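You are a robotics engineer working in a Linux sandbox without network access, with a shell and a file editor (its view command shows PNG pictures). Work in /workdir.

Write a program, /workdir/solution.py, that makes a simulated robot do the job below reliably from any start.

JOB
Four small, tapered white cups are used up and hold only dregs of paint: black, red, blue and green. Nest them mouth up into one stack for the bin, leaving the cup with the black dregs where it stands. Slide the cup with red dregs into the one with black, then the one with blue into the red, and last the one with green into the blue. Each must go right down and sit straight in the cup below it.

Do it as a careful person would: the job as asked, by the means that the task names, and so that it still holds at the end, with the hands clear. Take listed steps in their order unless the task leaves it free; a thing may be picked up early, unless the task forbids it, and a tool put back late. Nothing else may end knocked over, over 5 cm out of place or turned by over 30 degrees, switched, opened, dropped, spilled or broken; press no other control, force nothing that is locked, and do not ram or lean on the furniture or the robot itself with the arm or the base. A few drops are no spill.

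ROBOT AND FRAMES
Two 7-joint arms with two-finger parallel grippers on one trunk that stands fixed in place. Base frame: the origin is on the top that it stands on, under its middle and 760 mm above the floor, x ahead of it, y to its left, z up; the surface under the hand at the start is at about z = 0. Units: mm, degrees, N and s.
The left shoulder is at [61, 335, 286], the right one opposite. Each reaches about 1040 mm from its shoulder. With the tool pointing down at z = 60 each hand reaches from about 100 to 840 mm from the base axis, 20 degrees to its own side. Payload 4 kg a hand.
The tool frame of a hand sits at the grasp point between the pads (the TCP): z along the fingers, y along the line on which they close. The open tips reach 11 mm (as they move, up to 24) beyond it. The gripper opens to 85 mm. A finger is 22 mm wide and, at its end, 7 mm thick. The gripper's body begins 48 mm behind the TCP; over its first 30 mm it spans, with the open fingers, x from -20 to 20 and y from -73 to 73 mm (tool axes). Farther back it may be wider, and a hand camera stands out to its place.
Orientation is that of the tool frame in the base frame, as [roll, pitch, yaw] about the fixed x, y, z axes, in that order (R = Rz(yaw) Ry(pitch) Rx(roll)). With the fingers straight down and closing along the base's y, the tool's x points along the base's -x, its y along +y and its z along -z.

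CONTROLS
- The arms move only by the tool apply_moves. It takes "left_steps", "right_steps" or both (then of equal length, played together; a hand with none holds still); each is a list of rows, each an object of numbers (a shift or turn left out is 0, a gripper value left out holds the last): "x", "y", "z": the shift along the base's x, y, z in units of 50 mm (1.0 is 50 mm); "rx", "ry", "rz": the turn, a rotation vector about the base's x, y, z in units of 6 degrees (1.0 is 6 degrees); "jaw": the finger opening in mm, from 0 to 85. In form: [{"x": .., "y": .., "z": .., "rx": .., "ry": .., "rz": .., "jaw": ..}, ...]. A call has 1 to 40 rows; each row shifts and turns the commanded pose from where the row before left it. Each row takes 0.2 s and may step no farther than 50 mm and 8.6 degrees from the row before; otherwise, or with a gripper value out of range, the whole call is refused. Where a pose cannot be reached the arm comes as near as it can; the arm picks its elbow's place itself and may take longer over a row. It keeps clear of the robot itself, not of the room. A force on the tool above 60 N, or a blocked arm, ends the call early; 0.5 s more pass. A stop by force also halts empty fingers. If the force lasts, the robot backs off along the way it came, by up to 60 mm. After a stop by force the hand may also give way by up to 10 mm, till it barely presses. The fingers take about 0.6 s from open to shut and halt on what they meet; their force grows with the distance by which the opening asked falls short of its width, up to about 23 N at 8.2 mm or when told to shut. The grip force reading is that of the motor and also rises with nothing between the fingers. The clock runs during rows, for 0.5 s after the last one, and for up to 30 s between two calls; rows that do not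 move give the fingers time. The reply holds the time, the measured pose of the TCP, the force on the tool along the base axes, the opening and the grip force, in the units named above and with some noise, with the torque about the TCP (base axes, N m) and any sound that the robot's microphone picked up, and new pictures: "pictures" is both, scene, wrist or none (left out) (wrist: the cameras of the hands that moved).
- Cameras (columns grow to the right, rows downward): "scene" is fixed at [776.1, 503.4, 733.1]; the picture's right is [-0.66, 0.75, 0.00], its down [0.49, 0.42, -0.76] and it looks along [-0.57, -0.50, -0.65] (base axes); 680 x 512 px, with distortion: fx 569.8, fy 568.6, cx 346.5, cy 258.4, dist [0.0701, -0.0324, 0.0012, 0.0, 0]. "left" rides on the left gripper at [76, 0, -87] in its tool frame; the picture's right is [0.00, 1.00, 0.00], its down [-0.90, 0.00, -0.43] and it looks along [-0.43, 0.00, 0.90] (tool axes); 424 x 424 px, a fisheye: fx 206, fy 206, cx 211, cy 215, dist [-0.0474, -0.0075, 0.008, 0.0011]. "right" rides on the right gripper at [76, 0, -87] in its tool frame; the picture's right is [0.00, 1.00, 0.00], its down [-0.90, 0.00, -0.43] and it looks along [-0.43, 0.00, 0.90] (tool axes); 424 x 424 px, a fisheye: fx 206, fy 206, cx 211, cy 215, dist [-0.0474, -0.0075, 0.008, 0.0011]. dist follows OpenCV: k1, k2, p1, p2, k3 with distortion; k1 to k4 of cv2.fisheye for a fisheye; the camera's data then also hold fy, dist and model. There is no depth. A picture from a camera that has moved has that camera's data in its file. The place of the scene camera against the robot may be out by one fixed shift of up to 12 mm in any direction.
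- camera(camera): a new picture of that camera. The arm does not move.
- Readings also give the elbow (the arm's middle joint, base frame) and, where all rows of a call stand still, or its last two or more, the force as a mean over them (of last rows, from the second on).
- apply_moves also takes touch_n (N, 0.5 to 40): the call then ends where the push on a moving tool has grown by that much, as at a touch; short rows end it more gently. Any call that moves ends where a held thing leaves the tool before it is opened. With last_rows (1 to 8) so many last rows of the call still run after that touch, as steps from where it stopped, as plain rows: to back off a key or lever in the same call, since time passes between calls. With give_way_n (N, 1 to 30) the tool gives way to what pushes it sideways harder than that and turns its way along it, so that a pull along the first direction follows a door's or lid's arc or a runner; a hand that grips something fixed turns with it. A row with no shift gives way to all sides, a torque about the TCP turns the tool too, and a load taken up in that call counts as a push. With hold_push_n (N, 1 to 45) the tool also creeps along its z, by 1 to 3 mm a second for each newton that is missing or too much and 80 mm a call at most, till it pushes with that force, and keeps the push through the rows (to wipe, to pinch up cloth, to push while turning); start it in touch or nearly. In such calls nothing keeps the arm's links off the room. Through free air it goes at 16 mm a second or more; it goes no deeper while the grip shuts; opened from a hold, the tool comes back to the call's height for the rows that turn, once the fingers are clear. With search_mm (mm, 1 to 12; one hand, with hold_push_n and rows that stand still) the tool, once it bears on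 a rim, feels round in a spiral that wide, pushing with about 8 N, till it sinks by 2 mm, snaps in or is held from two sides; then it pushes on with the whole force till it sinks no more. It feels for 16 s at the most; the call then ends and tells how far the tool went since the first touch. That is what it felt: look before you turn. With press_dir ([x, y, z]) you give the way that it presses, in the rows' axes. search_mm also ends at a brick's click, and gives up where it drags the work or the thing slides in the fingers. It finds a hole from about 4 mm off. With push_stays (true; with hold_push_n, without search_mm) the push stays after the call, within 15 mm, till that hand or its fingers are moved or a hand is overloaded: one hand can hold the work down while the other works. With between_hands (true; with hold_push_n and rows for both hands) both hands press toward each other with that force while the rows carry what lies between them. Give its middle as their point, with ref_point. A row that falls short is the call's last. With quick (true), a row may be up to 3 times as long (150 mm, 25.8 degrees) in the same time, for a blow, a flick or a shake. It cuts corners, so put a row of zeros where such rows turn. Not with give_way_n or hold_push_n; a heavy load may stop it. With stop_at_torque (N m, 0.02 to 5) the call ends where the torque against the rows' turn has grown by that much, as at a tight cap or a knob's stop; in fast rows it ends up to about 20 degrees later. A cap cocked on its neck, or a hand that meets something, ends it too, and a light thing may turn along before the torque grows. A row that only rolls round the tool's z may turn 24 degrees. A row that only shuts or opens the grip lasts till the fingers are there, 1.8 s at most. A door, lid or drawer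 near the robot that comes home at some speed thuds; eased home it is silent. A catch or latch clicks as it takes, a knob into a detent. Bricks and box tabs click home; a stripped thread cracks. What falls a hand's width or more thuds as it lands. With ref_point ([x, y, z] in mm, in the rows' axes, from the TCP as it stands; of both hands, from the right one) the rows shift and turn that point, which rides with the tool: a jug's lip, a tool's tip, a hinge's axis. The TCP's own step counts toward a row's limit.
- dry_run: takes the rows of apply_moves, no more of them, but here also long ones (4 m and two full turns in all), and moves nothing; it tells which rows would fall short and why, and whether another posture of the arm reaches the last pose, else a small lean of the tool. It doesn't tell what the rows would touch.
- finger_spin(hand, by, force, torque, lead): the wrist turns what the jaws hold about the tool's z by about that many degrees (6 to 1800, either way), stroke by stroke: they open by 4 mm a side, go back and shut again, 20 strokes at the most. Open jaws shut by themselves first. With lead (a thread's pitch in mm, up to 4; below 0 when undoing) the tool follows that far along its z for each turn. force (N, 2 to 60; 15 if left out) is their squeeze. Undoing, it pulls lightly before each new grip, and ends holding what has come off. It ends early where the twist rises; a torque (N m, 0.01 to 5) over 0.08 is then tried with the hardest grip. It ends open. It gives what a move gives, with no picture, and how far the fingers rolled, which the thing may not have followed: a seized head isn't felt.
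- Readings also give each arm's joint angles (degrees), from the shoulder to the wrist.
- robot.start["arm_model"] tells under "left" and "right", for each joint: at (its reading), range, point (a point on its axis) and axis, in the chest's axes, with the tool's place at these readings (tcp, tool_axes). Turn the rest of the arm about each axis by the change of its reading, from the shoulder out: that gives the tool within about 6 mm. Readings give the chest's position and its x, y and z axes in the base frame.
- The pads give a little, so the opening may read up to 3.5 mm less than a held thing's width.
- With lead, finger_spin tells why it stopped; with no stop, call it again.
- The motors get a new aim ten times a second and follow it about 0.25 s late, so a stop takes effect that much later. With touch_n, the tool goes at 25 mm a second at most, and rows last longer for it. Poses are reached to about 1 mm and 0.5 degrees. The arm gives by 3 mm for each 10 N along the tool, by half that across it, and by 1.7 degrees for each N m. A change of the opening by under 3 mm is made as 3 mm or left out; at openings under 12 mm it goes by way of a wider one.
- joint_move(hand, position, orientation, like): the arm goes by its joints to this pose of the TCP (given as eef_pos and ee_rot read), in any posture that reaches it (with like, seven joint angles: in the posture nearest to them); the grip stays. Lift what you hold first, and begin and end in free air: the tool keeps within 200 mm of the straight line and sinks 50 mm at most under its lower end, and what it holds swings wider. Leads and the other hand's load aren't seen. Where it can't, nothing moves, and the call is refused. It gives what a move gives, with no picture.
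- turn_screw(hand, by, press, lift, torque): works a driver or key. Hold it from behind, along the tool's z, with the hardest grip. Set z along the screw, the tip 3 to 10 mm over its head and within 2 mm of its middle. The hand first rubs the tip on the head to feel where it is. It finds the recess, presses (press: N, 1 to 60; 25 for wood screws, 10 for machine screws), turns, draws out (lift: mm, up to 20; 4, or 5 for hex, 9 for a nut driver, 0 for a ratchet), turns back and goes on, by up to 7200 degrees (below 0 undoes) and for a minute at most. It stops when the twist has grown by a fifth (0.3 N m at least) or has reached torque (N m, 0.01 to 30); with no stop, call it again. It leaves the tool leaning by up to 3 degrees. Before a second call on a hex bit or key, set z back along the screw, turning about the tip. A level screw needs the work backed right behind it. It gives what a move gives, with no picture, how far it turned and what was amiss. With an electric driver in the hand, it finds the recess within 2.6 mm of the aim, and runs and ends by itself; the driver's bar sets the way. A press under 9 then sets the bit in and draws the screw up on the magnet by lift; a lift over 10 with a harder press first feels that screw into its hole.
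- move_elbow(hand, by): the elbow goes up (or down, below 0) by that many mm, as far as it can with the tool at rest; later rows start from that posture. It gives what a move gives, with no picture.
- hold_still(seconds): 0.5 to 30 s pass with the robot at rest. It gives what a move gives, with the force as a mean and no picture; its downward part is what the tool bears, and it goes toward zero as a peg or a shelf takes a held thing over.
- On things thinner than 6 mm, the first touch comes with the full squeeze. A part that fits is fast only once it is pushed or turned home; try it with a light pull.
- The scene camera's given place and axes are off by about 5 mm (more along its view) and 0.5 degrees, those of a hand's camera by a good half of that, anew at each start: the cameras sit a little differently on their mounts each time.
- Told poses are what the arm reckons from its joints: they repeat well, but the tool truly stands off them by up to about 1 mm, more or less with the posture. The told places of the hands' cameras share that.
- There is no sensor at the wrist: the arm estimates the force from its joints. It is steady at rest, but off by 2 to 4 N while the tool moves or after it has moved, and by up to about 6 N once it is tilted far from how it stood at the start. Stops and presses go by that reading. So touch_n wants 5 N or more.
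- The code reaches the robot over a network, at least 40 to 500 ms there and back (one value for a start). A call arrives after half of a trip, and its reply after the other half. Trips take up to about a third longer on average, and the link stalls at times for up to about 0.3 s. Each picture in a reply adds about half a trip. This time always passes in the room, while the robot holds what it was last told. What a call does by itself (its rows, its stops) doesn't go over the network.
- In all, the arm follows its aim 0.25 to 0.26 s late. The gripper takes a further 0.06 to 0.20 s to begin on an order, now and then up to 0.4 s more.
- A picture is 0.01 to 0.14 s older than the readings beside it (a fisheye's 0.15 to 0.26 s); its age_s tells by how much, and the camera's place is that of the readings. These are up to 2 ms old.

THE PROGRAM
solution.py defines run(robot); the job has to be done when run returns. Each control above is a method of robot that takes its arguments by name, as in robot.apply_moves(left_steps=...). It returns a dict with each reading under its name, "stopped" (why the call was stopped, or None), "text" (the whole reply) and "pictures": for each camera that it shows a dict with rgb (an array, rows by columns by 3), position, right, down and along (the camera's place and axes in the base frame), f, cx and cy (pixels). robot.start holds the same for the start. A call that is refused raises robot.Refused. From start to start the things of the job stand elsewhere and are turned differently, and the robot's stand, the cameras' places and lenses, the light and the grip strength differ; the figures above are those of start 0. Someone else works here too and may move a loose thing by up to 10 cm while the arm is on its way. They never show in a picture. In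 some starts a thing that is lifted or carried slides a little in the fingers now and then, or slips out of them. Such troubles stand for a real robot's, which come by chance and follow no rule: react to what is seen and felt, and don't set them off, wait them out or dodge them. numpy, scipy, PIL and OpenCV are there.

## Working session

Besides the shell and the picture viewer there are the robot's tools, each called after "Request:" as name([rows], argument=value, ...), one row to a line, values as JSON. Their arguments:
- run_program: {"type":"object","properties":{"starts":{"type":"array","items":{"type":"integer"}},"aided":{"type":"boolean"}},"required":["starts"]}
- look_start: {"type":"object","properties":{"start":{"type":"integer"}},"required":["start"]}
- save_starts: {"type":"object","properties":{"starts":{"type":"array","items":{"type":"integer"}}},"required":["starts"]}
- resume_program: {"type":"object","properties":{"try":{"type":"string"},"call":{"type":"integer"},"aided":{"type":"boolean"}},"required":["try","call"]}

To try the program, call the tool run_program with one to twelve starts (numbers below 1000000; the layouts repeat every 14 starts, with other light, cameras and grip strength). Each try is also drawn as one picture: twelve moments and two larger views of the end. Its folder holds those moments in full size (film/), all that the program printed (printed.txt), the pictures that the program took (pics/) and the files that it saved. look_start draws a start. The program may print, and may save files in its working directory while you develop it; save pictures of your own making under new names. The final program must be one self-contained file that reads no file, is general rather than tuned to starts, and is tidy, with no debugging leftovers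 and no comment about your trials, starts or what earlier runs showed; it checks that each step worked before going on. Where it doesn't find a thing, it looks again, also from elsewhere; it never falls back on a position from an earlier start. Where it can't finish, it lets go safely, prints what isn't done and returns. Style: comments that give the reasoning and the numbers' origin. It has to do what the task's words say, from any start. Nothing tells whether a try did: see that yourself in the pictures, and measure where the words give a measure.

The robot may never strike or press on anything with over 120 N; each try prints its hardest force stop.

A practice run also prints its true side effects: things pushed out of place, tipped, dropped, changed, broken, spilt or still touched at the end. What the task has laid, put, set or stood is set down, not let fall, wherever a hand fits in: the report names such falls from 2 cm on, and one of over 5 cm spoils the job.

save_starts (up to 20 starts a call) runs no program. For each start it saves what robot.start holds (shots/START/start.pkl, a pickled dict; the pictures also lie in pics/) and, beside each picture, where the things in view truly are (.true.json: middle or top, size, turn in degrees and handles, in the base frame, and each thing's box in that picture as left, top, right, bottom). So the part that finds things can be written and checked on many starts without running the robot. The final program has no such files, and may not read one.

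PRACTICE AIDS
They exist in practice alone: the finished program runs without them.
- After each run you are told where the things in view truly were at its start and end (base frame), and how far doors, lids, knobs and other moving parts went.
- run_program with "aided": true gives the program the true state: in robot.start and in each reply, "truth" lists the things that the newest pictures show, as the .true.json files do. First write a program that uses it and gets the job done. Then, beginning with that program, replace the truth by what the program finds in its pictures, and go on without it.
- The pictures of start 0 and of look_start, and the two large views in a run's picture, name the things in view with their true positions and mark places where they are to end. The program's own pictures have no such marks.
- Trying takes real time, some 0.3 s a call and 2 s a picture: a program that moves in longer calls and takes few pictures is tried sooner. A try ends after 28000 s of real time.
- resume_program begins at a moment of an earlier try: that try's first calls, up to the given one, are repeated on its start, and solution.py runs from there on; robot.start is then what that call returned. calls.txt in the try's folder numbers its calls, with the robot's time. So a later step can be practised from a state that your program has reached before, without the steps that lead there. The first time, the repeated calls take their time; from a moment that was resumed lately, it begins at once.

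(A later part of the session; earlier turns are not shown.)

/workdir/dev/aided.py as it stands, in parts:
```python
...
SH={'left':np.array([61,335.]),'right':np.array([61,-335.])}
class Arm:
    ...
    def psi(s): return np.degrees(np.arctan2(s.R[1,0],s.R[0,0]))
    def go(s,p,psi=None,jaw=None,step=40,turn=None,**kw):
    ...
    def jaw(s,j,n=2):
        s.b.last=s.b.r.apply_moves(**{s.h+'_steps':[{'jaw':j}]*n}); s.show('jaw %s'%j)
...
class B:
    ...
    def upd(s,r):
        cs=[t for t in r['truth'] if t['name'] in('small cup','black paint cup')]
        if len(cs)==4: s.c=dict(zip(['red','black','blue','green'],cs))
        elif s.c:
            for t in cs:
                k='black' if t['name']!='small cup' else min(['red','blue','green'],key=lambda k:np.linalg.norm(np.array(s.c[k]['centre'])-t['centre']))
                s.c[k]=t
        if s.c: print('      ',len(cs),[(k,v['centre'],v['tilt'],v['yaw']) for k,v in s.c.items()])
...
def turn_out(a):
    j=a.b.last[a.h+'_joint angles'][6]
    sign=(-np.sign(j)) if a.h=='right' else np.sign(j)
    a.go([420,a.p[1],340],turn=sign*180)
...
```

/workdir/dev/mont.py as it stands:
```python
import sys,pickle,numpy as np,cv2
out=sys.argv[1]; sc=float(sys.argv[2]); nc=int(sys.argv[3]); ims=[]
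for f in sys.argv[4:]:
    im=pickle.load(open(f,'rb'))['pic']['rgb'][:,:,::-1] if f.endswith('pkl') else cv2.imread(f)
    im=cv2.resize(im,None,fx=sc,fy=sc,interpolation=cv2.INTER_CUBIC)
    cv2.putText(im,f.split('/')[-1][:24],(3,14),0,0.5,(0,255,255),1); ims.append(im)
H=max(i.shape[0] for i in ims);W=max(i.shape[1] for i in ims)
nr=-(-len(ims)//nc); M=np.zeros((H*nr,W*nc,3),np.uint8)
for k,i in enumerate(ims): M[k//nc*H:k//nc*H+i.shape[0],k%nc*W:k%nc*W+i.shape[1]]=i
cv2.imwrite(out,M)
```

Request:
run_program(starts=[1,2,3,4], aided=true)

```text
start 1: the program ran to its end; ended at 79 s after 76 calls; force stops 0; side effects: cup broken; picture: runs/006_start1/film.png
truly, at the start (base frame, mm): small cup middle [216.0, -122.0, 29.0], turned 38.0 degrees; black paint cup middle [166.0, -3.0, 29.0], turned 172.0 degrees; small cup middle [200.0, 176.0, 29.0], turned 91.0 degrees; small cup middle [103.0, 78.0, 29.0], turned -157.0 degrees; gold stirring stick middle [460.0, -28.0, 92.0], turned -145.0 degrees; nozzle cap middle [597.0, -249.0, 154.0], turned -90.0 degrees; gold paint cup middle [474.0, -18.0, 69.0], turned -90.0 degrees; riser block middle [377.0, -124.0, 12.0], turned -91.0 degrees; gold paint flip lid middle [473.0, -340.0, 98.0], turned to -0.0 degrees (shut 0.0, open 150.0); canvas middle [500.0, 0.0, 31.0], turned -90.0 degrees; flip-top cap middle [473.0, -340.0, 88.0], turned -168.0 degrees; squeeze bottle middle [597.0, -249.0, 69.0], turned -90.0 degrees; hair dryer switch middle [388.0, 333.0, 25.0], slid to -0.0 (shut 0.0, open 20.0); hair dryer middle [359.0, 357.0, 24.0], turned -50.0 degrees; screw cap middle [433.0, -414.0, 133.0], turned -162.0 degrees; metallic gold paint bottle middle [473.0, -340.0, 46.0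], turned -168.0 degrees
truly, at the end (base frame, mm): small cup middle [166.0, -2.0, 53.0], turned 41.0 degrees; black paint cup middle [166.0, -2.0, 29.0], turned 173.0 degrees; small cup middle [166.0, -2.0, 79.0], turned 91.0 degrees; small cup middle [104.0, 78.0, 29.0], turned -157.0 degrees; riser block middle [377.0, -124.0, 12.0], turned -91.0 degrees; riser block middle [377.0, 123.0, 12.0], turned -94.0 degrees; hair dryer middle [359.0, 357.0, 24.0], turned -50.0 degrees; gold stirring stick middle [460.0, -28.0, 92.0], turned -145.0 degrees; white paint cup middle [590.0, 430.0, 59.0], turned -90.0 degrees; gold paint cup middle [474.0, -18.0, 69.0], turned -90.0 degrees; canvas middle [500.0, 0.0, 31.0], turned -90.0 degrees; sponge middle [555.0, 585.0, 16.0]; paper towel middle [285.0, 603.0, 1.0], its own corners [[208.0, 650.0, 0.0], [208.0, 650.0, 1.0], [346.0, 669.0, 1.0], [346.0, 669.0, 0.0]], 54% lying open; absorbent pad middle [556.0, 1.0, 1.0], its own corners [[279.0, 274.0, 1.0], [273.0, -265.0, 1.0], [833.0, -271.0, 1.0], [839.0, 268.0, 1.0]], 100% lying open; hair dryer cord middle [699.0, 329.0, 17.0]
truly, parts that move: gold paint flip lid turns from 0 (shut) to 150 (open) degrees: -0 at the start, -0 to -0 on the way, -0 at the end; hair dryer switch slides from 0 (shut) to 20 (open) mm: -0 at the start, -0 to -0 on the way, -0 at the end
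0), ('blue', [166.0, -2.0, 79.0], 0, 91.0), ('green', [103.0, 78.0, 29.0], 0, -157.0)]
go [103.  78.  92.] right t 72.3 [103.2, 76.4, 91.6] [179.6, -0.1, 79.9] F [0.8, -0.5, 0.4] open 70.4 0.0 stop None
       4 [('red', [166.0, -2.0, 53.0], 0, 41.0), ('black', [166.0, -2.0, 29.0], 0, 173.0), ('blue', [166.0, -2.0, 79.0], 0, 91.0), ('green', [103.0, 78.0, 29.0], 0, -157.0)]
go [103.  78.  65.] right t 73.7 [102.9, 76.4, 64.5] [179.6, 0.0, 79.9] F [0.3, -0.4, -0.8] open 70.4 0.1 stop None
       4 [('red', [166.0, -2.0, 53.0], 0, 41.0), ('black', [166.0, -2.0, 29.0], 0, 173.0), ('blue', [166.0, -2.0, 79.0], 0, 91.0), ('green', [103.0, 78.0, 29.0], 0, -157.0)]
       4 [('red', [166.0, -2.0, 53.0], 0, 41.0), ('black', [166.0, -2.0, 29.0], 0, 173.0), ('blue', [166.0, -2.0, 79.0], 0, 91.0), ('green', [103.0, 78.0, 29.0], 0, -157.0)]
jaw 46 right t 75.8 [103.3, 76.7, 66.4] [179.7, -0.1, 79.9] F [-0.4, -0.7, 3.7] open 43.5 24.0 stop None
       4 [('red', [166.0, -2.0, 53.0], 0, 41.0), ('black', [166.0, -2.0, 29.0], 0, 173.0), ('blue', [166.0, -2.0, 79.0], 0, 91.0), ('green', [103.0, 78.0, 29.0], 0, -157.0)]
       4 [('red', [166.0, -2.0, 53.0], 0, 41.0), ('black', [166.0, -2.0, 29.0], 0, 173.0), ('blue', [166.0, -2.0, 79.0], 0, 91.0), ('green', [104.0, 78.0, 29.0], 0, -157.0)]
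go [104.  78. 185.] right t 76.6 [103.3, 76.4, 78.1] [179.7, -0.1, 79.9] F [0.2, -1.0, 0.4] open 46.3 0.1 stop stopped in row 1 (right hand): the held thing left the tool; the commanded pose is now the measured one
       4 [('red', [166.0, -2.0, 53.0], 0, 41.0), ('black', [166.0, -2.0, 29.0], 0, 173.0), ('blue', [166.0, -2.0, 79.0], 0, 91.0), ('green', [104.0, 78.0, 29.0], 0, -157.0)]
       4 [('red', [166.0, -2.0, 53.0], 0, 41.0), ('black', [166.0, -2.0, 29.0], 0, 173.0), ('blue', [166.0, -2.0, 79.0], 0, 91.0), ('green', [104.0, 78.0, 29.0], 0, -157.0)]
go [165.3  -3.6 185. ] right t 78.6 [164.5, -4.1, 185.4] [179.7, -0.2, 79.9] F [-0.1, -0.7, 0.0] open 46.3 0.0 stop None
       4 [('red', [166.0, -2.0, 53.0], 0, 41.0), ('black', [166.0, -2.0, 29.0], 0, 173.0), ('blue', [166.0, -2.0, 79.0], 0, 91.0), ('green', [104.0, 78.0, 29.0], 0, -157.0)]
       4 [('red', [166.0, -2.0, 53.0], 0, 41.0), ('black', [166.0, -2.0, 29.0], 0, 173.0), ('blue', [166.0, -2.0, 79.0], 0, 91.0), ('green', [104.0, 78.0, 29.0], 0, -157.0)]
       4 [('red', [166.0, -2.0, 53.0], 0, 41.0), ('black', [166.0, -2.0, 29.0], 0, 173.0), ('blue', [166.0, -2.0, 79.0], 0, 91.0), ('green', [104.0, 78.0, 29.0], 0, -157.0)]

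start 2: the program ran to its end; ended at 122 s after 90 calls; force stops 0; side effects: none; picture: runs/006_start2/film.png
truly, at the start (base frame, mm): small cup middle [237.0, -144.0, 29.0], turned 176.0 degrees; black paint cup middle [198.0, -3.0, 29.0], turned 104.0 degrees; small cup middle [197.0, 142.0, 29.0], turned -171.0 degrees; small cup middle [102.0, 80.0, 29.0], turned 31.0 degrees; gold stirring stick middle [460.0, -28.0, 92.0], turned -145.0 degrees; gold paint cup middle [474.0, -18.0, 69.0], turned -90.0 degrees; riser block middle [377.0, -124.0, 12.0], turned -91.0 degrees; nozzle cap middle [597.0, -249.0, 154.0], turned -90.0 degrees; canvas middle [500.0, 0.0, 31.0], turned -90.0 degrees; hair dryer switch middle [388.0, 333.0, 25.0], slid to -0.0 (shut 0.0, open 20.0); gold paint flip lid middle [473.0, -340.0, 98.0], turned to -0.0 degrees (shut 0.0, open 150.0); riser block middle [377.0, 123.0, 12.0], turned -94.0 degrees; flip-top cap middle [473.0, -340.0, 88.0], turned -168.0 degrees; hair dryer middle [359.0, 357.0, 24.0], turned -50.0 degrees; screw cap middle [433.0, -414.0, 133.0], turned -162.0 degrees; squeeze bottle middle [597.0, -249.0, 69.0], turned -90.0 degrees
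truly, at the end (base frame, mm): small cup middle [198.0, -3.0, 53.0], turned -180.0 degrees; black paint cup middle [198.0, -3.0, 29.0], turned 103.0 degrees; small cup middle [198.0, -2.0, 79.0], turned -172.0 degrees; small cup middle [198.0, -2.0, 104.0], turned 31.0 degrees; hair dryer middle [359.0, 357.0, 24.0], turned -50.0 degrees; gold stirring stick middle [460.0, -28.0, 92.0], turned -145.0 degrees; hair dryer switch middle [388.0, 333.0, 25.0], slid to -0.0 (shut 0.0, open 20.0); riser block middle [377.0, -124.0, 12.0], turned -91.0 degrees; white paint cup middle [590.0, 430.0, 59.0], turned -90.0 degrees; gold paint cup middle [474.0, -18.0, 69.0], turned -90.0 degrees; canvas middle [500.0, 0.0, 31.0], turned -90.0 degrees; spray bottle trigger middle [688.0, 645.0, 225.0], turned to -0.0 degrees (shut 0.0, open 20.0); sponge middle [555.0, 585.0, 16.0]; paper towel middle [285.0, 603.0, 1.0], its own corners [[208.0, 650.0, 0.0], [208.0, 650.0, 1.0], [346.0, 669.0, 1.0], [346.0, 669.0, 0.0]], 54% lying open; hair dryer cord middle [699.0, 329.0, 17.0]; absorbent pad middle [556.0, 1.0, 1.0], its own corners [[279.0, 274.0, 1.0], [273.0, -265.0, 1.0], [833.0, -271.0, 1.0], [839.0, 268.0, 1.0]], 100% lying open
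truly, parts that move: hair dryer switch slides from 0 (shut) to 20 (open) mm: -0 at the start, -0 to -0 on the way, -0 at the end; gold paint flip lid turns from 0 (shut) to 150 (open) degrees: -0 at the start, -0 to -0 on the way, -0 at the end; spray bottle trigger turns from 0 (shut) to 20 (open) degrees: -0 at the start, -0 to -0 on the way, -0 at the end
black', [198.0, -3.0, 29.0], 0, 104.0), ('blue', [198.0, -3.0, 79.0], 0, -172.0), ('green', [198.0, -3.0, 104.0], 0, 31.0)]
go [198.  -3. 145.] right t 113.2 [197.3, -2.3, 154.4] [-180.0, 0.0, -0.1] F [-0.8, -0.6, 1.3] open 41.6 0.8 stop stopped in row 7 (right hand): the force on the tool changed by as much as was asked; the commanded pose now lies on the row's line, as far along as the tool got
       4 [('red', [198.0, -3.0, 53.0], 0, -180.0), ('black', [198.0, -3.0, 29.0], 0, 104.0), ('blue', [198.0, -3.0, 79.0], 0, -172.0), ('green', [198.0, -3.0, 103.0], 0, 31.0)]
still right t 114.5 [197.3, -2.3, 154.7] [-180.0, 0.0, -0.1] F [-0.8, -0.7, 1.7] open 41.6 0.3 stop None
       4 [('red', [198.0, -3.0, 53.0], 0, -180.0), ('black', [198.0, -3.0, 29.0], 0, 103.0), ('blue', [198.0, -3.0, 79.0], 0, -172.0), ('green', [198.0, -3.0, 104.0], 0, 31.0)]
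go [197.3  -2.3 152.4] right t 115.8 [197.4, -2.0, 154.6] [-180.0, -0.1, -0.1] F [-0.7, -0.6, 5.4] open 42.1 0.0 stop None
       4 [('red', [198.0, -3.0, 53.0], 0, -180.0), ('black', [198.0, -3.0, 29.0], 0, 103.0), ('blue', [198.0, -3.0, 79.0], 0, -172.0), ('green', [198.0, -2.0, 104.0], 0, 31.0)]
still right t 117.2 [197.4, -2.0, 154.7] [-179.9, -0.1, -0.1] F [-0.7, -0.5, 5.5] open 42.1 0.6 stop None
       4 [('red', [198.0, -3.0, 53.0], 0, -180.0), ('black', [198.0, -3.0, 29.0], 0, 103.0), ('blue', [198.0, -2.0, 79.0], 0, -172.0), ('green', [198.0, -2.0, 104.0], 0, 31.0)]
go [197.3  -2.3 178. ] right t 118.5 [197.1, -2.5, 178.0] [-179.9, -0.1, -0.1] F [0.2, 1.0, -0.3] open 41.6 0.0 stop None
       4 [('red', [198.0, -3.0, 53.0], 0, -180.0), ('black', [198.0, -3.0, 29.0], 0, 103.0), ('blue', [198.0, -2.0, 79.0], 0, -172.0), ('green', [198.0, -2.0, 104.0], 0, 31.0)]
jaw 70 right t 120.3 [197.1, -2.5, 177.6] [-180.0, 0.0, -0.1] F [0.1, 1.0, -0.4] open 70.7 0.1 stop None
       4 [('red', [198.0, -3.0, 53.0], 0, -180.0), ('black', [198.0, -3.0, 29.0], 0, 103.0), ('blue', [198.0, -2.0, 79.0], 0, -172.0), ('green', [198.0, -2.0, 104.0], 0, 31.0)]
       4 [('red', [198.0, -3.0, 53.0], 0, -180.0), ('black', [198.0, -3.0, 29.0], 0, 103.0), ('blue', [198.0, -2.0, 79.0], 0, -172.0), ('green', [198.0, -2.0, 104.0], 0, 31.0)]
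go [197.3  -2.3 260. ] right t 122.3 [197.0, -2.5, 260.1] [-179.8, -0.1, -0.2] F [-1.5, 1.7, -1.3] open 70.7 0.0 stop None
       4 [('red', [198.0, -3.0, 53.0], 0, -180.0), ('black', [198.0, -3.0, 29.0], 0, 103.0), ('blue', [198.0, -2.0, 79.0], 0, -172.0), ('green', [198.0, -2.0, 104.0], 0, 31.0)]

start 3: the program ran to its end; ended at 27 s after 22 calls; force stops 0; side effects: cup is still touched; picture: runs/006_start3/film.png
truly, at the start (base frame, mm): small cup middle [229.0, -149.0, 29.0], turned -15.0 degrees; black paint cup middle [195.0, 3.0, 29.0], turned -37.0 degrees; small cup middle [216.0, 139.0, 29.0], turned -36.0 degrees; small cup middle [102.0, 37.0, 29.0], turned -56.0 degrees; nozzle cap middle [597.0, -249.0, 154.0], turned -90.0 degrees; gold stirring stick middle [460.0, -27.0, 92.0], turned -145.0 degrees; gold paint flip lid middle [473.0, -340.0, 98.0], turned to -0.0 degrees (shut 0.0, open 150.0); flip-top cap middle [473.0, -340.0, 88.0], turned -168.0 degrees; hair dryer switch middle [387.0, 333.0, 25.0], slid to -0.0 (shut 0.0, open 20.0); screw cap middle [433.0, -414.0, 133.0], turned -162.0 degrees; gold paint cup middle [474.0, -18.0, 69.0], turned -90.0 degrees; riser block middle [377.0, -124.0, 12.0], turned -91.0 degrees; hair dryer middle [359.0, 357.0, 24.0], turned -50.0 degrees; white paint cup middle [590.0, 430.0, 59.0], turned -90.0 degrees; squeeze bottle middle [597.0, -248.0, 69.0], turned -90.0 degrees; riser block middle [377.0, 123.0, 12.0], turned -94.0 degrees
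truly, at the end (base frame, mm): small cup middle [195.0, 3.0, 98.0], turned -15.0 degrees; black paint cup middle [195.0, 3.0, 29.0], turned -37.0 degrees; small cup middle [216.0, 139.0, 29.0], turned -36.0 degrees; small cup middle [102.0, 37.0, 29.0], turned -56.0 degrees; riser block middle [377.0, 123.0, 12.0], turned -94.0 degrees; riser block middle [377.0, -124.0, 12.0], turned -91.0 degrees; gold stirring stick middle [460.0, -27.0, 92.0], turned -145.0 degrees; gold paint cup middle [474.0, -18.0, 69.0], turned -90.0 degrees; hair dryer middle [359.0, 357.0, 24.0], turned -50.0 degrees; canvas middle [500.0, 0.0, 31.0], turned -90.0 degrees; white paint cup middle [590.0, 430.0, 59.0], turned -90.0 degrees; spray bottle trigger middle [687.0, 646.0, 225.0], turned to -0.0 degrees (shut 0.0, open 20.0); absorbent pad middle [556.0, 1.0, 1.0], its own corners [[279.0, 274.0, 1.0], [273.0, -265.0, 1.0], [833.0, -271.0, 1.0], [839.0, 268.0, 1.0]], 100% lying open; sponge middle [555.0, 585.0, 16.0]; paper towel middle [285.0, 603.0, 1.0], its own corners [[207.0, 650.0, 0.0], [207.0, 650.0, 1.0], [346.0, 669.0, 1.0], [346.0, 669.0, 0.0]], 54% lying open; hair dryer cord middle [699.0, 329.0, 17.0]
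truly, parts that move: gold paint flip lid turns from 0 (shut) to 150 (open) degrees: -0 at the start, -0 to -0 on the way, -0 at the end; hair dryer switch slides from 0 (shut) to 20 (open) mm: -0 at the start, -0 to -0 on the way, -0 at the end; spray bottle trigger turns from 0 (shut) to 20 (open) degrees: -0 at the start, -0 to -0 on the way, -0 at the end
.0, 29.0], 0, -15.0), ('black', [195.0, 3.0, 29.0], 0, -37.0), ('blue', [216.0, 139.0, 29.0], 0, -36.0), ('green', [102.0, 37.0, 29.0], 0, -56.0)]
go [ 229. -149.   92.] right t 20.2 [230.3, -148.9, 91.9] [-180.0, 0.1, -0.1] F [1.5, -1.8, 0.7] open 70.0 0.1 stop None
       4 [('red', [229.0, -149.0, 29.0], 0, -15.0), ('black', [195.0, 3.0, 29.0], 0, -37.0), ('blue', [216.0, 139.0, 29.0], 0, -36.0), ('green', [102.0, 37.0, 29.0], 0, -56.0)]
go [ 229. -149.   65.] right t 21.6 [229.9, -148.5, 64.9] [-180.0, 0.1, -0.1] F [-0.1, -1.1, 1.3] open 70.0 0.1 stop None
       4 [('red', [229.0, -149.0, 29.0], 0, -15.0), ('black', [195.0, 3.0, 29.0], 0, -37.0), ('blue', [216.0, 139.0, 29.0], 0, -36.0), ('green', [102.0, 37.0, 29.0], 0, -56.0)]
       4 [('red', [229.0, -149.0, 29.0], 0, -15.0), ('black', [195.0, 3.0, 29.0], 0, -37.0), ('blue', [216.0, 139.0, 29.0], 0, -36.0), ('green', [102.0, 37.0, 29.0], 0, -56.0)]
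jaw 46 right t 23.7 [229.9, -148.7, 66.2] [-179.9, 0.0, -0.1] F [-0.2, -1.6, 4.4] open 47.5 6.2 stop None
       4 [('red', [229.0, -149.0, 29.0], 0, -15.0), ('black', [195.0, 3.0, 29.0], 0, -37.0), ('blue', [216.0, 139.0, 29.0], 0, -36.0), ('green', [102.0, 37.0, 29.0], 0, -56.0)]
       4 [('red', [229.0, -149.0, 29.0], 0, -15.0), ('black', [195.0, 3.0, 29.0], 0, -37.0), ('blue', [216.0, 139.0, 29.0], 0, -36.0), ('green', [102.0, 37.0, 29.0], 0, -56.0)]
go [ 229. -149.  135.] right t 25.2 [229.3, -148.7, 134.8] [-180.0, 0.1, -0.1] F [1.0, -1.7, -1.5] open 47.5 5.8 stop None
       4 [('red', [228.0, -149.0, 98.0], 0, -15.0), ('black', [195.0, 3.0, 29.0], 0, -37.0), ('blue', [216.0, 139.0, 29.0], 0, -36.0), ('green', [102.0, 37.0, 29.0], 0, -56.0)]
       4 [('red', [229.0, -149.0, 98.0], 0, -15.0), ('black', [195.0, 3.0, 29.0], 0, -37.0), ('blue', [216.0, 139.0, 29.0], 0, -36.0), ('green', [102.0, 37.0, 29.0], 0, -56.0)]
go [195.3   3.3 135. ] right t 27.2 [196.0, 3.9, 134.5] [-180.0, 0.1, -0.1] F [1.1, -3.4, -0.6] open 47.5 5.6 stop None
       4 [('red', [195.0, 3.0, 97.0], 0, -15.0), ('black', [195.0, 3.0, 29.0], 0, -37.0), ('blue', [216.0, 139.0, 29.0], 0, -36.0), ('green', [102.0, 37.0, 29.0], 0, -56.0)]
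       4 [('red', [195.0, 3.0, 98.0], 0, -15.0), ('black', [195.0, 3.0, 29.0], 0, -37.0), ('blue', [216.0, 139.0, 29.0], 0, -36.0), ('green', [102.0, 37.0, 29.0], 0, -56.0)]
       4 [('red', [195.0, 3.0, 98.0], 0, -15.0), ('black', [195.0, 3.0, 29.0], 0, -37.0), ('blue', [216.0, 139.0, 29.0], 0, -36.0), ('green', [102.0, 37.0, 29.0], 0, -56.0)]

start 4: the program ran to its end; ended at 89 s after 90 calls; force stops 0; side effects: none; picture: runs/006_start4/film.png
truly, at the start (base frame, mm): small cup middle [222.0, -100.0, 29.0], turned -135.0 degrees; black paint cup middle [220.0, 0.0, 29.0], turned -90.0 degrees; small cup middle [207.0, 145.0, 29.0], turned 95.0 degrees; small cup middle [139.0, 26.0, 29.0], turned 93.0 degrees; gold stirring stick middle [460.0, -28.0, 92.0], turned -145.0 degrees; hair dryer switch middle [388.0, 333.0, 25.0], slid to -0.0 (shut 0.0, open 20.0); riser block middle [377.0, 123.0, 12.0], turned -94.0 degrees; hair dryer middle [359.0, 357.0, 24.0], turned -50.0 degrees; gold paint cup middle [474.0, -18.0, 69.0], turned -90.0 degrees; white paint cup middle [590.0, 430.0, 59.0], turned -90.0 degrees; canvas middle [500.0, 0.0, 31.0], turned -90.0 degrees; hair dryer cord middle [699.0, 329.0, 17.0]; nozzle cap middle [597.0, -249.0, 154.0], turned -90.0 degrees; absorbent pad middle [556.0, 1.0, 1.0], its own corners [[279.0, 274.0, 1.0], [273.0, -265.0, 1.0], [833.0, -271.0, 1.0], [839.0, 268.0, 1.0]], 100% lying open; gold paint flip lid middle [473.0, -340.0, 98.0], turned to -0.0 degrees (shut 0.0, open 150.0); flip-top cap middle [473.0, -340.0, 88.0], turned -168.0 degrees
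truly, at the end (base frame, mm): small cup middle [220.0, 1.0, 55.0], turned -136.0 degrees; black paint cup middle [220.0, 1.0, 29.0], turned -90.0 degrees; small cup middle [220.0, 1.0, 83.0], turned 94.0 degrees; small cup middle [221.0, 1.0, 109.0], turned 93.0 degrees; gold stirring stick middle [460.0, -28.0, 92.0], turned -145.0 degrees; hair dryer middle [359.0, 357.0, 24.0], turned -50.0 degrees; riser block middle [377.0, 123.0, 12.0], turned -94.0 degrees; gold paint cup middle [474.0, -18.0, 69.0], turned -90.0 degrees; hair dryer switch middle [388.0, 333.0, 25.0], slid to -0.0 (shut 0.0, open 20.0); white paint cup middle [590.0, 430.0, 59.0], turned -90.0 degrees; canvas middle [500.0, 0.0, 31.0], turned -90.0 degrees; spray bottle trigger middle [688.0, 645.0, 225.0], turned to -0.0 degrees (shut 0.0, open 20.0); sponge middle [555.0, 585.0, 16.0]; paper towel middle [285.0, 603.0, 1.0], its own corners [[208.0, 650.0, 0.0], [208.0, 650.0, 1.0], [346.0, 669.0, 1.0], [346.0, 669.0, 0.0]], 54% lying open; absorbent pad middle [556.0, 1.0, 1.0], its own corners [[279.0, 274.0, 1.0], [273.0, -265.0, 1.0], [833.0, -271.0, 1.0], [839.0, 268.0, 1.0]], 100% lying open; hair dryer cord middle [699.0, 329.0, 17.0]
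truly, parts that move: hair dryer switch slides from 0 (shut) to 20 (open) mm: -0 at the start, -0 to -0 on the way, -0 at the end; gold paint flip lid turns from 0 (shut) to 150 (open) degrees: -0 at the start, -0 to -0 on the way, -0 at the end; spray bottle trigger turns from 0 (shut) to 20 (open) degrees: -0 at the start, -0 to -0 on the way, -0 at the end
41.6 0.1 stop None
       4 [('red', [220.0, 0.0, 55.0], 0, -136.0), ('black', [220.0, 1.0, 29.0], 0, -90.0), ('blue', [220.0, 1.0, 82.0], 0, 94.0), ('green', [220.0, 1.0, 108.0], 0, 93.0)]
go [220.   1. 149.] right t 82.3 [219.9, 1.4, 159.8] [-180.0, 0.3, -0.4] F [-0.1, -0.5, 2.7] open 41.6 0.1 stop stopped in row 6 (right hand): the force on the tool changed by as much as was asked; the commanded pose now lies on the row's line, as far along as the tool got
       4 [('red', [221.0, 1.0, 55.0], 0, -136.0), ('black', [220.0, 1.0, 29.0], 0, -90.0), ('blue', [221.0, 1.0, 82.0], 1, 94.0), ('green', [221.0, 1.0, 108.0], 0, 93.0)]
still right t 83.4 [219.9, 1.4, 159.9] [-179.9, 0.3, -0.4] F [-0.3, -0.5, 2.5] open 41.6 0.2 stop None
       4 [('red', [221.0, 1.0, 55.0], 0, -136.0), ('black', [220.0, 1.0, 29.0], 0, -90.0), ('blue', [221.0, 1.0, 83.0], 1, 94.0), ('green', [221.0, 1.0, 109.0], 0, 93.0)]
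go [219.9   1.4 157.8] right t 84.3 [219.9, 1.5, 159.6] [-179.9, 0.2, -0.4] F [-0.6, -0.6, 6.3] open 41.6 0.2 stop None
       4 [('red', [221.0, 1.0, 55.0], 0, -136.0), ('black', [221.0, 1.0, 29.0], 0, -90.0), ('blue', [221.0, 1.0, 82.0], 1, 94.0), ('green', [221.0, 1.0, 108.0], 0, 93.0)]
still right t 85.4 [219.9, 1.5, 159.6] [-179.9, 0.2, -0.4] F [-0.5, -0.7, 6.3] open 41.6 0.5 stop None
       4 [('red', [221.0, 1.0, 55.0], 0, -136.0), ('black', [221.0, 1.0, 29.0], 0, -90.0), ('blue', [221.0, 1.0, 82.0], 1, 94.0), ('green', [221.0, 2.0, 108.0], 0, 93.0)]
go [219.9   1.4 182. ] right t 86.4 [219.2, 0.4, 182.0] [-179.9, 0.3, -0.4] F [-0.7, -0.5, 0.9] open 41.6 0.0 stop None
       4 [('red', [220.0, 1.0, 55.0], 0, -136.0), ('black', [220.0, 1.0, 29.0], 0, -90.0), ('blue', [220.0, 1.0, 83.0], 0, 94.0), ('green', [221.0, 1.0, 109.0], 0, 93.0)]
jaw 70 right t 87.7 [219.2, 0.5, 181.8] [-179.9, 0.3, -0.4] F [-0.7, -0.6, 1.0] open 70.7 0.0 stop None
       4 [('red', [220.0, 1.0, 55.0], 0, -136.0), ('black', [220.0, 1.0, 29.0], 0, -90.0), ('blue', [220.0, 1.0, 83.0], 0, 94.0), ('green', [221.0, 1.0, 109.0], 0, 93.0)]
       4 [('red', [220.0, 1.0, 55.0], 0, -136.0), ('black', [220.0, 1.0, 29.0], 0, -90.0), ('blue', [220.0, 1.0, 83.0], 0, 94.0), ('green', [221.0, 1.0, 109.0], 0, 93.0)]
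go [219.9   1.4 260. ] right t 88.8 [220.3, 0.8, 259.5] [-179.7, 0.2, -0.4] F [0.4, 1.0, 1.7] open 70.7 0.0 stop None
       4 [('red', [220.0, 1.0, 55.0], 0, -136.0), ('black', [220.0, 1.0, 29.0], 0, -90.0), ('blue', [220.0, 1.0, 83.0], 0, 94.0), ('green', [221.0, 1.0, 109.0], 0, 93.0)]
```

```bash
cd /workdir; for s in 1 2 3 4; do echo == $s; grep -B2 -A1 '^jaw 46' runs/006_start$s/printed.txt | grep -v '^--' | awk 'NR%4==3||NR%4==0' | cut -c1-220; done; python3 dev/mont.py dev/a.png 1.3 3 runs/006_start1/p*green_{pre,grip,lift}*.pkl runs/006_start1/p*blue_grip*.pkl runs/006_start3/p*red_grip*.pkl runs/006_start1/p*red_grip*.pkl
```

```text
== 1
jaw 46 right t 22.9 [216.1, -121.9, 66.4] [-180.0, 0.2, -0.1] F [-1.6, 0.6, 3.5] open 48.4 8.7 stop None
       4 [('red', [217.0, -122.0, 29.0], 0, 38.0), ('black', [166.0, -3.0, 29.0], 0, 172.0), ('blue', [200.0, 176.0, 29.0], 0, 91.0), ('green', [103.0, 78.0, 29.0], 0, -157.0)]
jaw 46 right t 49.0 [199.4, 175.8, 66.0] [-179.8, 0.0, -0.1] F [0.2, -1.6, 2.9] open 48.0 4.7 stop None
       4 [('red', [166.0, -3.0, 53.0], 0, 41.0), ('black', [166.0, -3.0, 29.0], 0, 172.0), ('blue', [200.0, 176.0, 29.0], 0, 91.0), ('green', [103.0, 78.0, 29.0], 0, -157.0)]
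jaw 46 right t 75.8 [103.3, 76.7, 66.4] [179.7, -0.1, 79.9] F [-0.4, -0.7, 3.7] open 43.5 24.0 stop None
       4 [('red', [166.0, -2.0, 53.0], 0, 41.0), ('black', [166.0, -2.0, 29.0], 0, 173.0), ('blue', [166.0, -2.0, 79.0], 0, 91.0), ('green', [103.0, 78.0, 29.0], 0, -157.0)]
== 2
jaw 46 right t 27.8 [235.9, -144.3, 66.2] [179.8, 0.0, 0.0] F [0.3, 1.0, 1.5] open 49.1 8.1 stop None
       4 [('red', [237.0, -145.0, 29.0], 0, 177.0), ('black', [198.0, -3.0, 29.0], 0, 104.0), ('blue', [197.0, 142.0, 29.0], 0, -171.0), ('green', [102.0, 80.0, 29.0], 0, 31.0)]
jaw 46 right t 62.0 [197.1, 141.8, 65.2] [-179.9, 0.0, -0.1] F [-0.4, 0.8, 2.0] open 48.9 6.8 stop None
       4 [('red', [198.0, -3.0, 53.0], 0, 179.0), ('black', [198.0, -3.0, 29.0], 0, 103.0), ('blue', [197.0, 141.0, 29.0], 0, -172.0), ('green', [102.0, 80.0, 29.0], 0, 31.0)]
jaw 46 right t 95.6 [101.4, 79.9, 65.6] [-179.9, 0.0, -0.1] F [-0.8, 1.3, 3.4] open 48.3 7.4 stop None
       4 [('red', [198.0, -3.0, 53.0], 0, -180.0), ('black', [198.0, -3.0, 29.0], 0, 104.0), ('blue', [198.0, -3.0, 79.0], 0, -172.0), ('green', [102.0, 79.0, 29.0], 0, 31.0)]
== 3
jaw 46 right t 23.7 [229.9, -148.7, 66.2] [-179.9, 0.0, -0.1] F [-0.2, -1.6, 4.4] open 47.5 6.2 stop None
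       4 [('red', [229.0, -149.0, 29.0], 0, -15.0), ('black', [195.0, 3.0, 29.0], 0, -37.0), ('blue', [216.0, 139.0, 29.0], 0, -36.0), ('green', [102.0, 37.0, 29.0], 0, -56.0)]
== 4
jaw 46 right t 22.6 [222.5, -100.5, 66.5] [-179.9, -0.2, -50.2] F [-0.6, 0.5, 4.5] open 49.7 6.8 stop None
       4 [('red', [222.0, -100.0, 29.0], 0, -135.0), ('black', [220.0, 0.0, 29.0], 0, -90.0), ('blue', [207.0, 145.0, 29.0], 0, 95.0), ('green', [139.0, 26.0, 29.0], 0, 93.0)]
jaw 46 right t 46.7 [206.6, 144.7, 64.9] [179.9, 0.0, 0.2] F [-0.4, 0.9, 2.5] open 50.0 7.7 stop None
       4 [('red', [220.0, 0.0, 55.0], 0, -136.0), ('black', [220.0, 0.0, 29.0], 0, -90.0), ('blue', [207.0, 145.0, 29.0], 0, 95.0), ('green', [139.0, 26.0, 29.0], 0, 93.0)]
jaw 46 right t 70.4 [138.3, 25.3, 64.8] [-179.9, 0.3, -0.4] F [-0.4, 0.4, 3.9] open 49.7 7.7 stop None
       4 [('red', [220.0, 0.0, 55.0], 0, -136.0), ('black', [220.0, 1.0, 29.0], 0, -90.0), ('blue', [220.0, 1.0, 82.0], 0, 95.0), ('green', [139.0, 25.0, 29.0], 0, 93.0)]
```

View /workdir/dev/a.png

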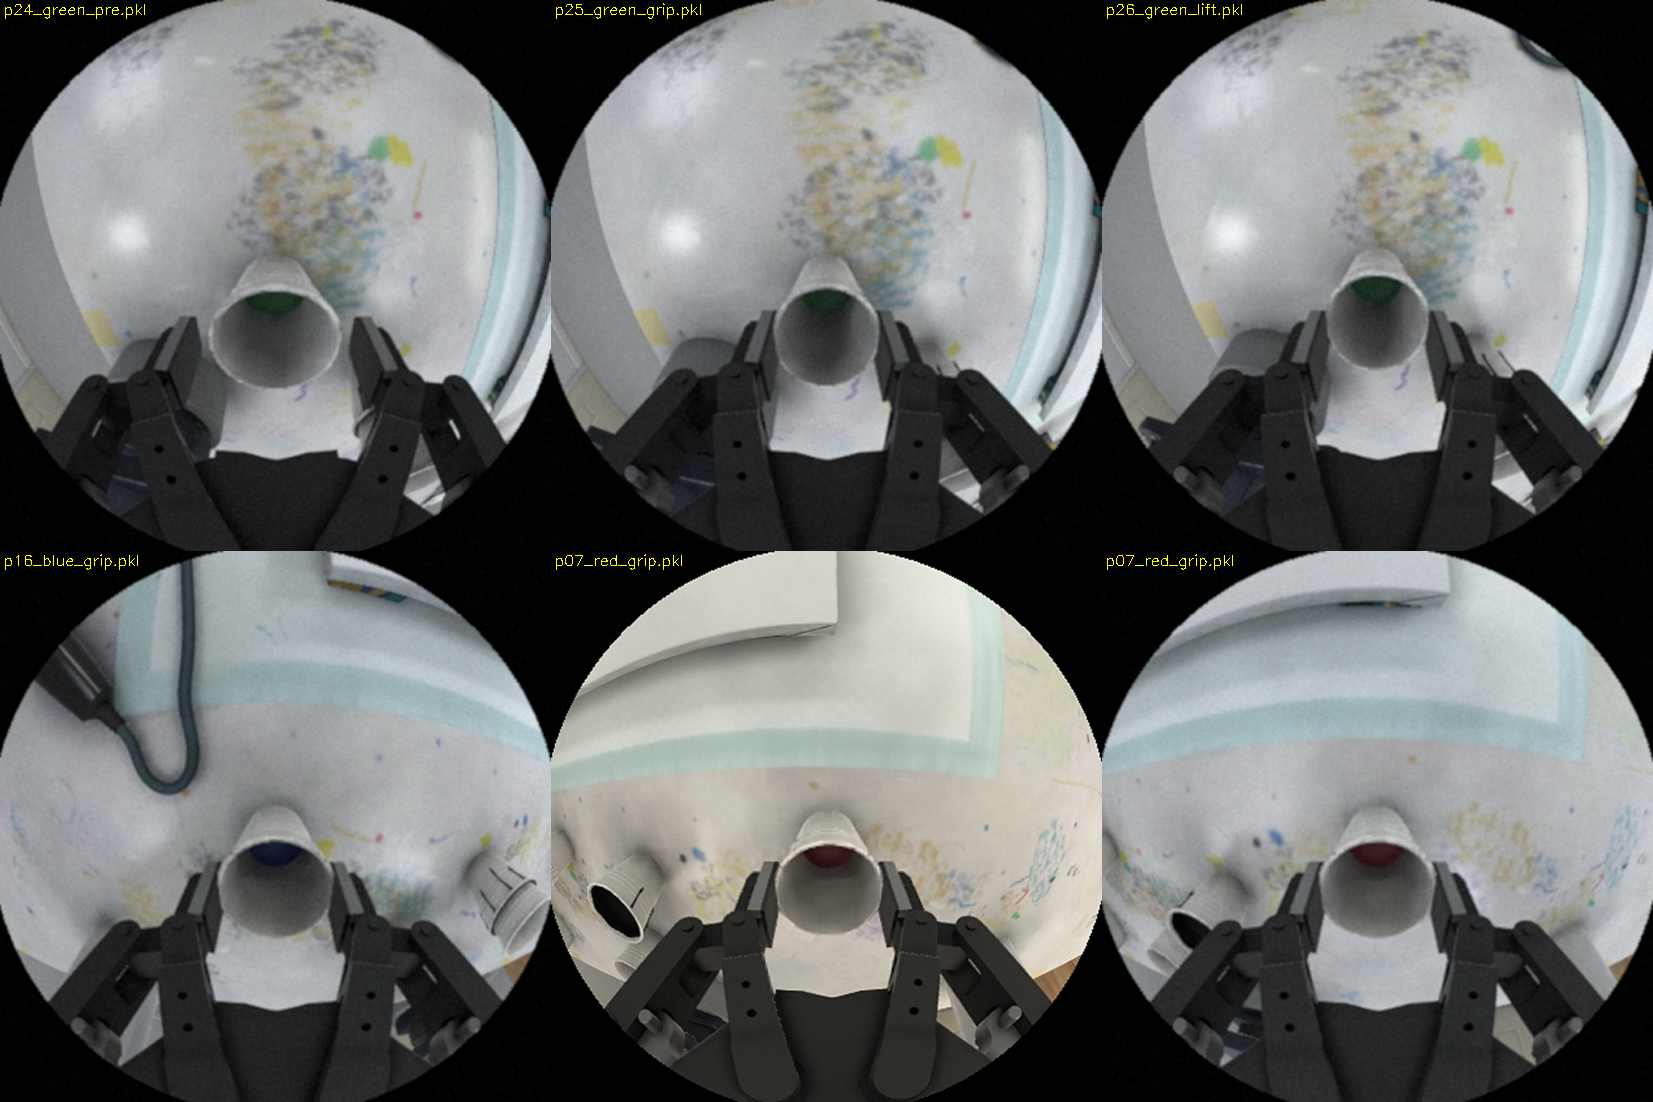

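```bash
cd /workdir; tail -12 runs/006_start1/calls.txt; cp dev/aided.py solution.py; cat >> solution.py <<'E'
def run(robot):
    b=B(robot); b.upd=lambda r:None
    b.last=robot.hold_still(seconds=.5)
    a=Arm(b,'right')
    for seq in [(54,51,48),(53,50),(52,49),(51,),(50,),(49,),(48,),(47,),(46,)]:
        for j in seq: a.jaw(j)
        print(b.last['text'].split('right_eef_pos')[1][-420:].replace('\n',' | ') if b.last['right_gripper_force']>15 else '')
        if b.last['right_gripper_force']>15: break
        a.jaw(70)
E
```

```text
65 71.3 s apply_moves
66 71.4 s camera
67 72.3 s apply_moves
68 73.7 s apply_moves
69 73.8 s camera
70 75.8 s apply_moves
71 75.9 s camera
72 76.6 s apply_moves
73 76.7 s camera
74 78.6 s apply_moves
75 78.7 s camera
76 78.9 s camera
```

Request:
resume_program(try="006_start1", call=69, aided=true)

```text
start 1: the program ran to its end; ended at 104 s after 23 calls; force stops 0; side effects: cup broken; picture: runs/007_start1/film.png
truly, at the start (base frame, mm): small cup middle [216.0, -122.0, 29.0], turned 38.0 degrees; black paint cup middle [166.0, -3.0, 29.0], turned 172.0 degrees; small cup middle [200.0, 176.0, 29.0], turned 91.0 degrees; small cup middle [103.0, 78.0, 29.0], turned -157.0 degrees; gold stirring stick middle [460.0, -28.0, 92.0], turned -145.0 degrees; nozzle cap middle [597.0, -249.0, 154.0], turned -90.0 degrees; gold paint cup middle [474.0, -18.0, 69.0], turned -90.0 degrees; riser block middle [377.0, -124.0, 12.0], turned -91.0 degrees; gold paint flip lid middle [473.0, -340.0, 98.0], turned to -0.0 degrees (shut 0.0, open 150.0); canvas middle [500.0, 0.0, 31.0], turned -90.0 degrees; flip-top cap middle [473.0, -340.0, 88.0], turned -168.0 degrees; squeeze bottle middle [597.0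, -249.0, 69.0], turned -90.0 degrees; hair dryer switch middle [388.0, 333.0, 25.0], slid to -0.0 (shut 0.0, open 20.0); hair dryer middle [359.0, 357.0, 24.0], turned -50.0 degrees; screw cap middle [433.0, -414.0, 133.0], turned -162.0 degrees; metallic gold paint bottle middle [473.0, -340.0, 46.0], turned -168.0 degrees
truly, at the end (base frame, mm): small cup middle [166.0, -2.0, 53.0], turned 41.0 degrees; black paint cup middle [166.0, -2.0, 29.0], turned 173.0 degrees; small cup middle [166.0, -2.0, 79.0], turned 91.0 degrees; small cup middle [103.0, 78.0, 29.0], turned -156.0 degrees; riser block middle [377.0, 123.0, 12.0], turned -94.0 degrees; hair dryer middle [359.0, 357.0, 24.0], turned -50.0 degrees; white paint cup middle [590.0, 430.0, 59.0], turned -90.0 degrees; riser block middle [377.0, -124.0, 12.0], turned -91.0 degrees; gold stirring stick middle [460.0, -28.0, 92.0], turned -145.0 degrees; gold paint cup middle [474.0, -18.0, 69.0], turned -90.0 degrees; sponge middle [555.0, 585.0, 16.0]; canvas middle [500.0, 0.0, 31.0], turned -90.0 degrees; paper towel middle [285.0, 603.0, 1.0], its own corners [[208.0, 650.0, 0.0], [208.0, 650.0, 1.0], [346.0, 669.0, 1.0], [346.0, 669.0, 0.0]], 54% lying open; hair dryer cord middle [699.0, 329.0, 17.0]
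truly, parts that move: gold paint flip lid turns from 0 (shut) to 150 (open) degrees: -0 at the start, -0 to -0 on the way, -0 at the end; hair dryer switch slides from 0 (shut) to 20 (open) mm: -0 at the start, -0 to -0 on the way, -0 at the end
jaw 54 right t 76.4 [102.9, 76.7, 64.9] [179.6, -0.1, 79.9] F [-0.3, -0.3, -0.5] open 54.5 0.0 stop None
jaw 51 right t 77.4 [103.2, 76.8, 65.4] [179.6, -0.1, 79.9] F [-0.3, -0.5, 0.4] open 50.8 3.8 stop None
jaw 48 right t 78.6 [103.2, 76.9, 65.5] [179.6, -0.1, 79.9] F [-0.4, -0.9, 2.2] open 50.0 6.7 stop None

jaw 70 right t 79.8 [103.3, 77.0, 64.2] [179.6, -0.1, 79.9] F [-0.7, -0.7, -0.1] open 70.0 0.0 stop None
jaw 53 right t 81.2 [103.3, 77.0, 64.3] [179.6, -0.1, 79.9] F [-0.7, -0.7, -0.1] open 53.2 0.0 stop None
jaw 50 right t 82.3 [103.3, 77.0, 64.7] [179.6, -0.1, 79.9] F [-0.8, -0.9, 0.9] open 50.8 2.9 stop None

jaw 70 right t 83.5 [103.3, 77.0, 64.6] [179.6, -0.1, 79.9] F [-0.7, -0.7, -0.2] open 70.4 0.0 stop None
jaw 52 right t 84.7 [103.3, 77.0, 64.6] [179.6, -0.1, 79.9] F [-0.6, -0.7, -0.1] open 52.8 0.3 stop None
jaw 49 right t 86.3 [103.2, 77.0, 64.7] [179.6, -0.1, 79.9] F [-0.2, -0.7, -1.1] open 49.1 0.0 stop stopped in row 2 (right hand): the held thing left the tool; the commanded pose is now the measured one

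jaw 70 right t 87.6 [103.3, 76.9, 64.5] [179.5, -0.1, 79.9] F [-0.2, -0.6, -1.0] open 70.0 0.0 stop None
jaw 51 right t 89.0 [103.3, 76.9, 64.5] [179.5, -0.1, 79.9] F [-0.2, -0.6, -1.0] open 51.2 0.0 stop None

jaw 70 right t 90.2 [103.3, 76.9, 64.4] [179.5, -0.1, 79.9] F [-0.2, -0.6, -1.1] open 70.0 0.0 stop None
jaw 50 right t 91.6 [103.3, 76.9, 64.4] [179.5, -0.1, 79.9] F [-0.2, -0.6, -1.1] open 50.0 0.1 stop None

jaw 70 right t 93.0 [103.3, 76.9, 64.4] [179.5, -0.1, 79.9] F [-0.2, -0.6, -1.0] open 70.0 0.0 stop None
jaw 49 right t 94.4 [103.3, 76.9, 64.3] [179.5, -0.1, 79.9] F [-0.2, -0.6, -1.0] open 49.1 0.1 stop None

jaw 70 right t 95.8 [103.2, 76.9, 64.3] [179.5, -0.1, 80.0] F [-0.2, -0.5, -1.0] open 70.0 0.0 stop None
jaw 48 right t 97.2 [103.2, 76.9, 64.3] [179.5, -0.1, 80.0] F [-0.2, -0.6, -1.1] open 48.0 0.1 stop None

jaw 70 right t 98.5 [103.3, 76.9, 64.2] [179.5, -0.1, 80.0] F [-0.2, -0.6, -1.1] open 70.0 0.0 stop None
jaw 47 right t 99.7 [103.2, 76.9, 64.2] [179.5, -0.1, 80.0] F [-0.2, -0.5, -1.1] open 47.2 0.3 stop None

jaw 70 right t 100.9 [103.2, 76.9, 64.1] [179.5, -0.1, 80.0] F [-0.2, -0.6, -1.0] open 70.4 0.1 stop None
jaw 46 right t 102.1 [103.1, 76.7, 65.7] [179.5, -0.2, 80.0] F [0.3, -0.8, 1.4] open 45.6 4.1 stop None

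jaw 70 right t 103.5 [103.1, 76.9, 64.5] [179.5, -0.2, 80.0] F [0.2, 0.1, -1.3] open 70.0 0.1 stop None
```

```bash
cd /workdir; cat runs/007_start1/printed.txt
```

```text
jaw 54 right t 76.4 [102.9, 76.7, 64.9] [179.6, -0.1, 79.9] F [-0.3, -0.3, -0.5] open 54.5 0.0 stop None
jaw 51 right t 77.4 [103.2, 76.8, 65.4] [179.6, -0.1, 79.9] F [-0.3, -0.5, 0.4] open 50.8 3.8 stop None
jaw 48 right t 78.6 [103.2, 76.9, 65.5] [179.6, -0.1, 79.9] F [-0.4, -0.9, 2.2] open 50.0 6.7 stop None

jaw 70 right t 79.8 [103.3, 77.0, 64.2] [179.6, -0.1, 79.9] F [-0.7, -0.7, -0.1] open 70.0 0.0 stop None
jaw 53 right t 81.2 [103.3, 77.0, 64.3] [179.6, -0.1, 79.9] F [-0.7, -0.7, -0.1] open 53.2 0.0 stop None
jaw 50 right t 82.3 [103.3, 77.0, 64.7] [179.6, -0.1, 79.9] F [-0.8, -0.9, 0.9] open 50.8 2.9 stop None

jaw 70 right t 83.5 [103.3, 77.0, 64.6] [179.6, -0.1, 79.9] F [-0.7, -0.7, -0.2] open 70.4 0.0 stop None
jaw 52 right t 84.7 [103.3, 77.0, 64.6] [179.6, -0.1, 79.9] F [-0.6, -0.7, -0.1] open 52.8 0.3 stop None
jaw 49 right t 86.3 [103.2, 77.0, 64.7] [179.6, -0.1, 79.9] F [-0.2, -0.7, -1.1] open 49.1 0.0 stop stopped in row 2 (right hand): the held thing left the tool; the commanded pose is now the measured one

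jaw 70 right t 87.6 [103.3, 76.9, 64.5] [179.5, -0.1, 79.9] F [-0.2, -0.6, -1.0] open 70.0 0.0 stop None
jaw 51 right t 89.0 [103.3, 76.9, 64.5] [179.5, -0.1, 79.9] F [-0.2, -0.6, -1.0] open 51.2 0.0 stop None

jaw 70 right t 90.2 [103.3, 76.9, 64.4] [179.5, -0.1, 79.9] F [-0.2, -0.6, -1.1] open 70.0 0.0 stop None
jaw 50 right t 91.6 [103.3, 76.9, 64.4] [179.5, -0.1, 79.9] F [-0.2, -0.6, -1.1] open 50.0 0.1 stop None

jaw 70 right t 93.0 [103.3, 76.9, 64.4] [179.5, -0.1, 79.9] F [-0.2, -0.6, -1.0] open 70.0 0.0 stop None
jaw 49 right t 94.4 [103.3, 76.9, 64.3] [179.5, -0.1, 79.9] F [-0.2, -0.6, -1.0] open 49.1 0.1 stop None

jaw 70 right t 95.8 [103.2, 76.9, 64.3] [179.5, -0.1, 80.0] F [-0.2, -0.5, -1.0] open 70.0 0.0 stop None
jaw 48 right t 97.2 [103.2, 76.9, 64.3] [179.5, -0.1, 80.0] F [-0.2, -0.6, -1.1] open 48.0 0.1 stop None

jaw 70 right t 98.5 [103.3, 76.9, 64.2] [179.5, -0.1, 80.0] F [-0.2, -0.6, -1.1] open 70.0 0.0 stop None
jaw 47 right t 99.7 [103.2, 76.9, 64.2] [179.5, -0.1, 80.0] F [-0.2, -0.5, -1.1] open 47.2 0.3 stop None

jaw 70 right t 100.9 [103.2, 76.9, 64.1] [179.5, -0.1, 80.0] F [-0.2, -0.6, -1.0] open 70.4 0.1 stop None
jaw 46 right t 102.1 [103.1, 76.7, 65.7] [179.5, -0.2, 80.0] F [0.3, -0.8, 1.4] open 45.6 4.1 stop None

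jaw 70 right t 103.5 [103.1, 76.9, 64.5] [179.5, -0.2, 80.0] F [0.2, 0.1, -1.3] open 70.0 0.1 stop None
```

```bash
cd /workdir; cp dev/aided.py solution.py; cat >> solution.py <<'E'
def run(robot):
    b=B(robot); A={h:Arm(b,h) for h in SH}
    Arm.show=lambda s,t:None
    A['left'].go([420,400,340]); a=A['right']; turn_out(a)
    a.go([190,0,330],0); r=robot.camera(camera='right'); b.upd(r)
    for k,J in [('red',46),('blue',48),('green',50),('black',46)]:
        xy=b.xy(k)
        a.go([*xy,120],-30,jaw=62)
        a.go([*xy,65],-30,step=15)
        for i in range(21):
            a.go([*xy,65],-30+3*i)
            t0=b.last['t']
            a.jaw(J); L=b.last
            c=min([t for t in L['truth'] if 'cup' in t['name']],key=lambda t:np.linalg.norm(np.array(t['centre'][:2])-xy))
            print(k,J,'rel',(a.psi()+90-c['yaw'])%180//1,'open',L['right_opening'],L['right_gripper_force'],'dt %.1f'%(L['t']-t0),L['stopped'],c['size'],c['tilt'],L['right_force'])
            bad=L['right_gripper_force']>15 or L['right_gripper_force']<.5
            a.jaw(62,1)
            if bad: break
        a.go([*xy,120])
E
```

```text
(no output)
```

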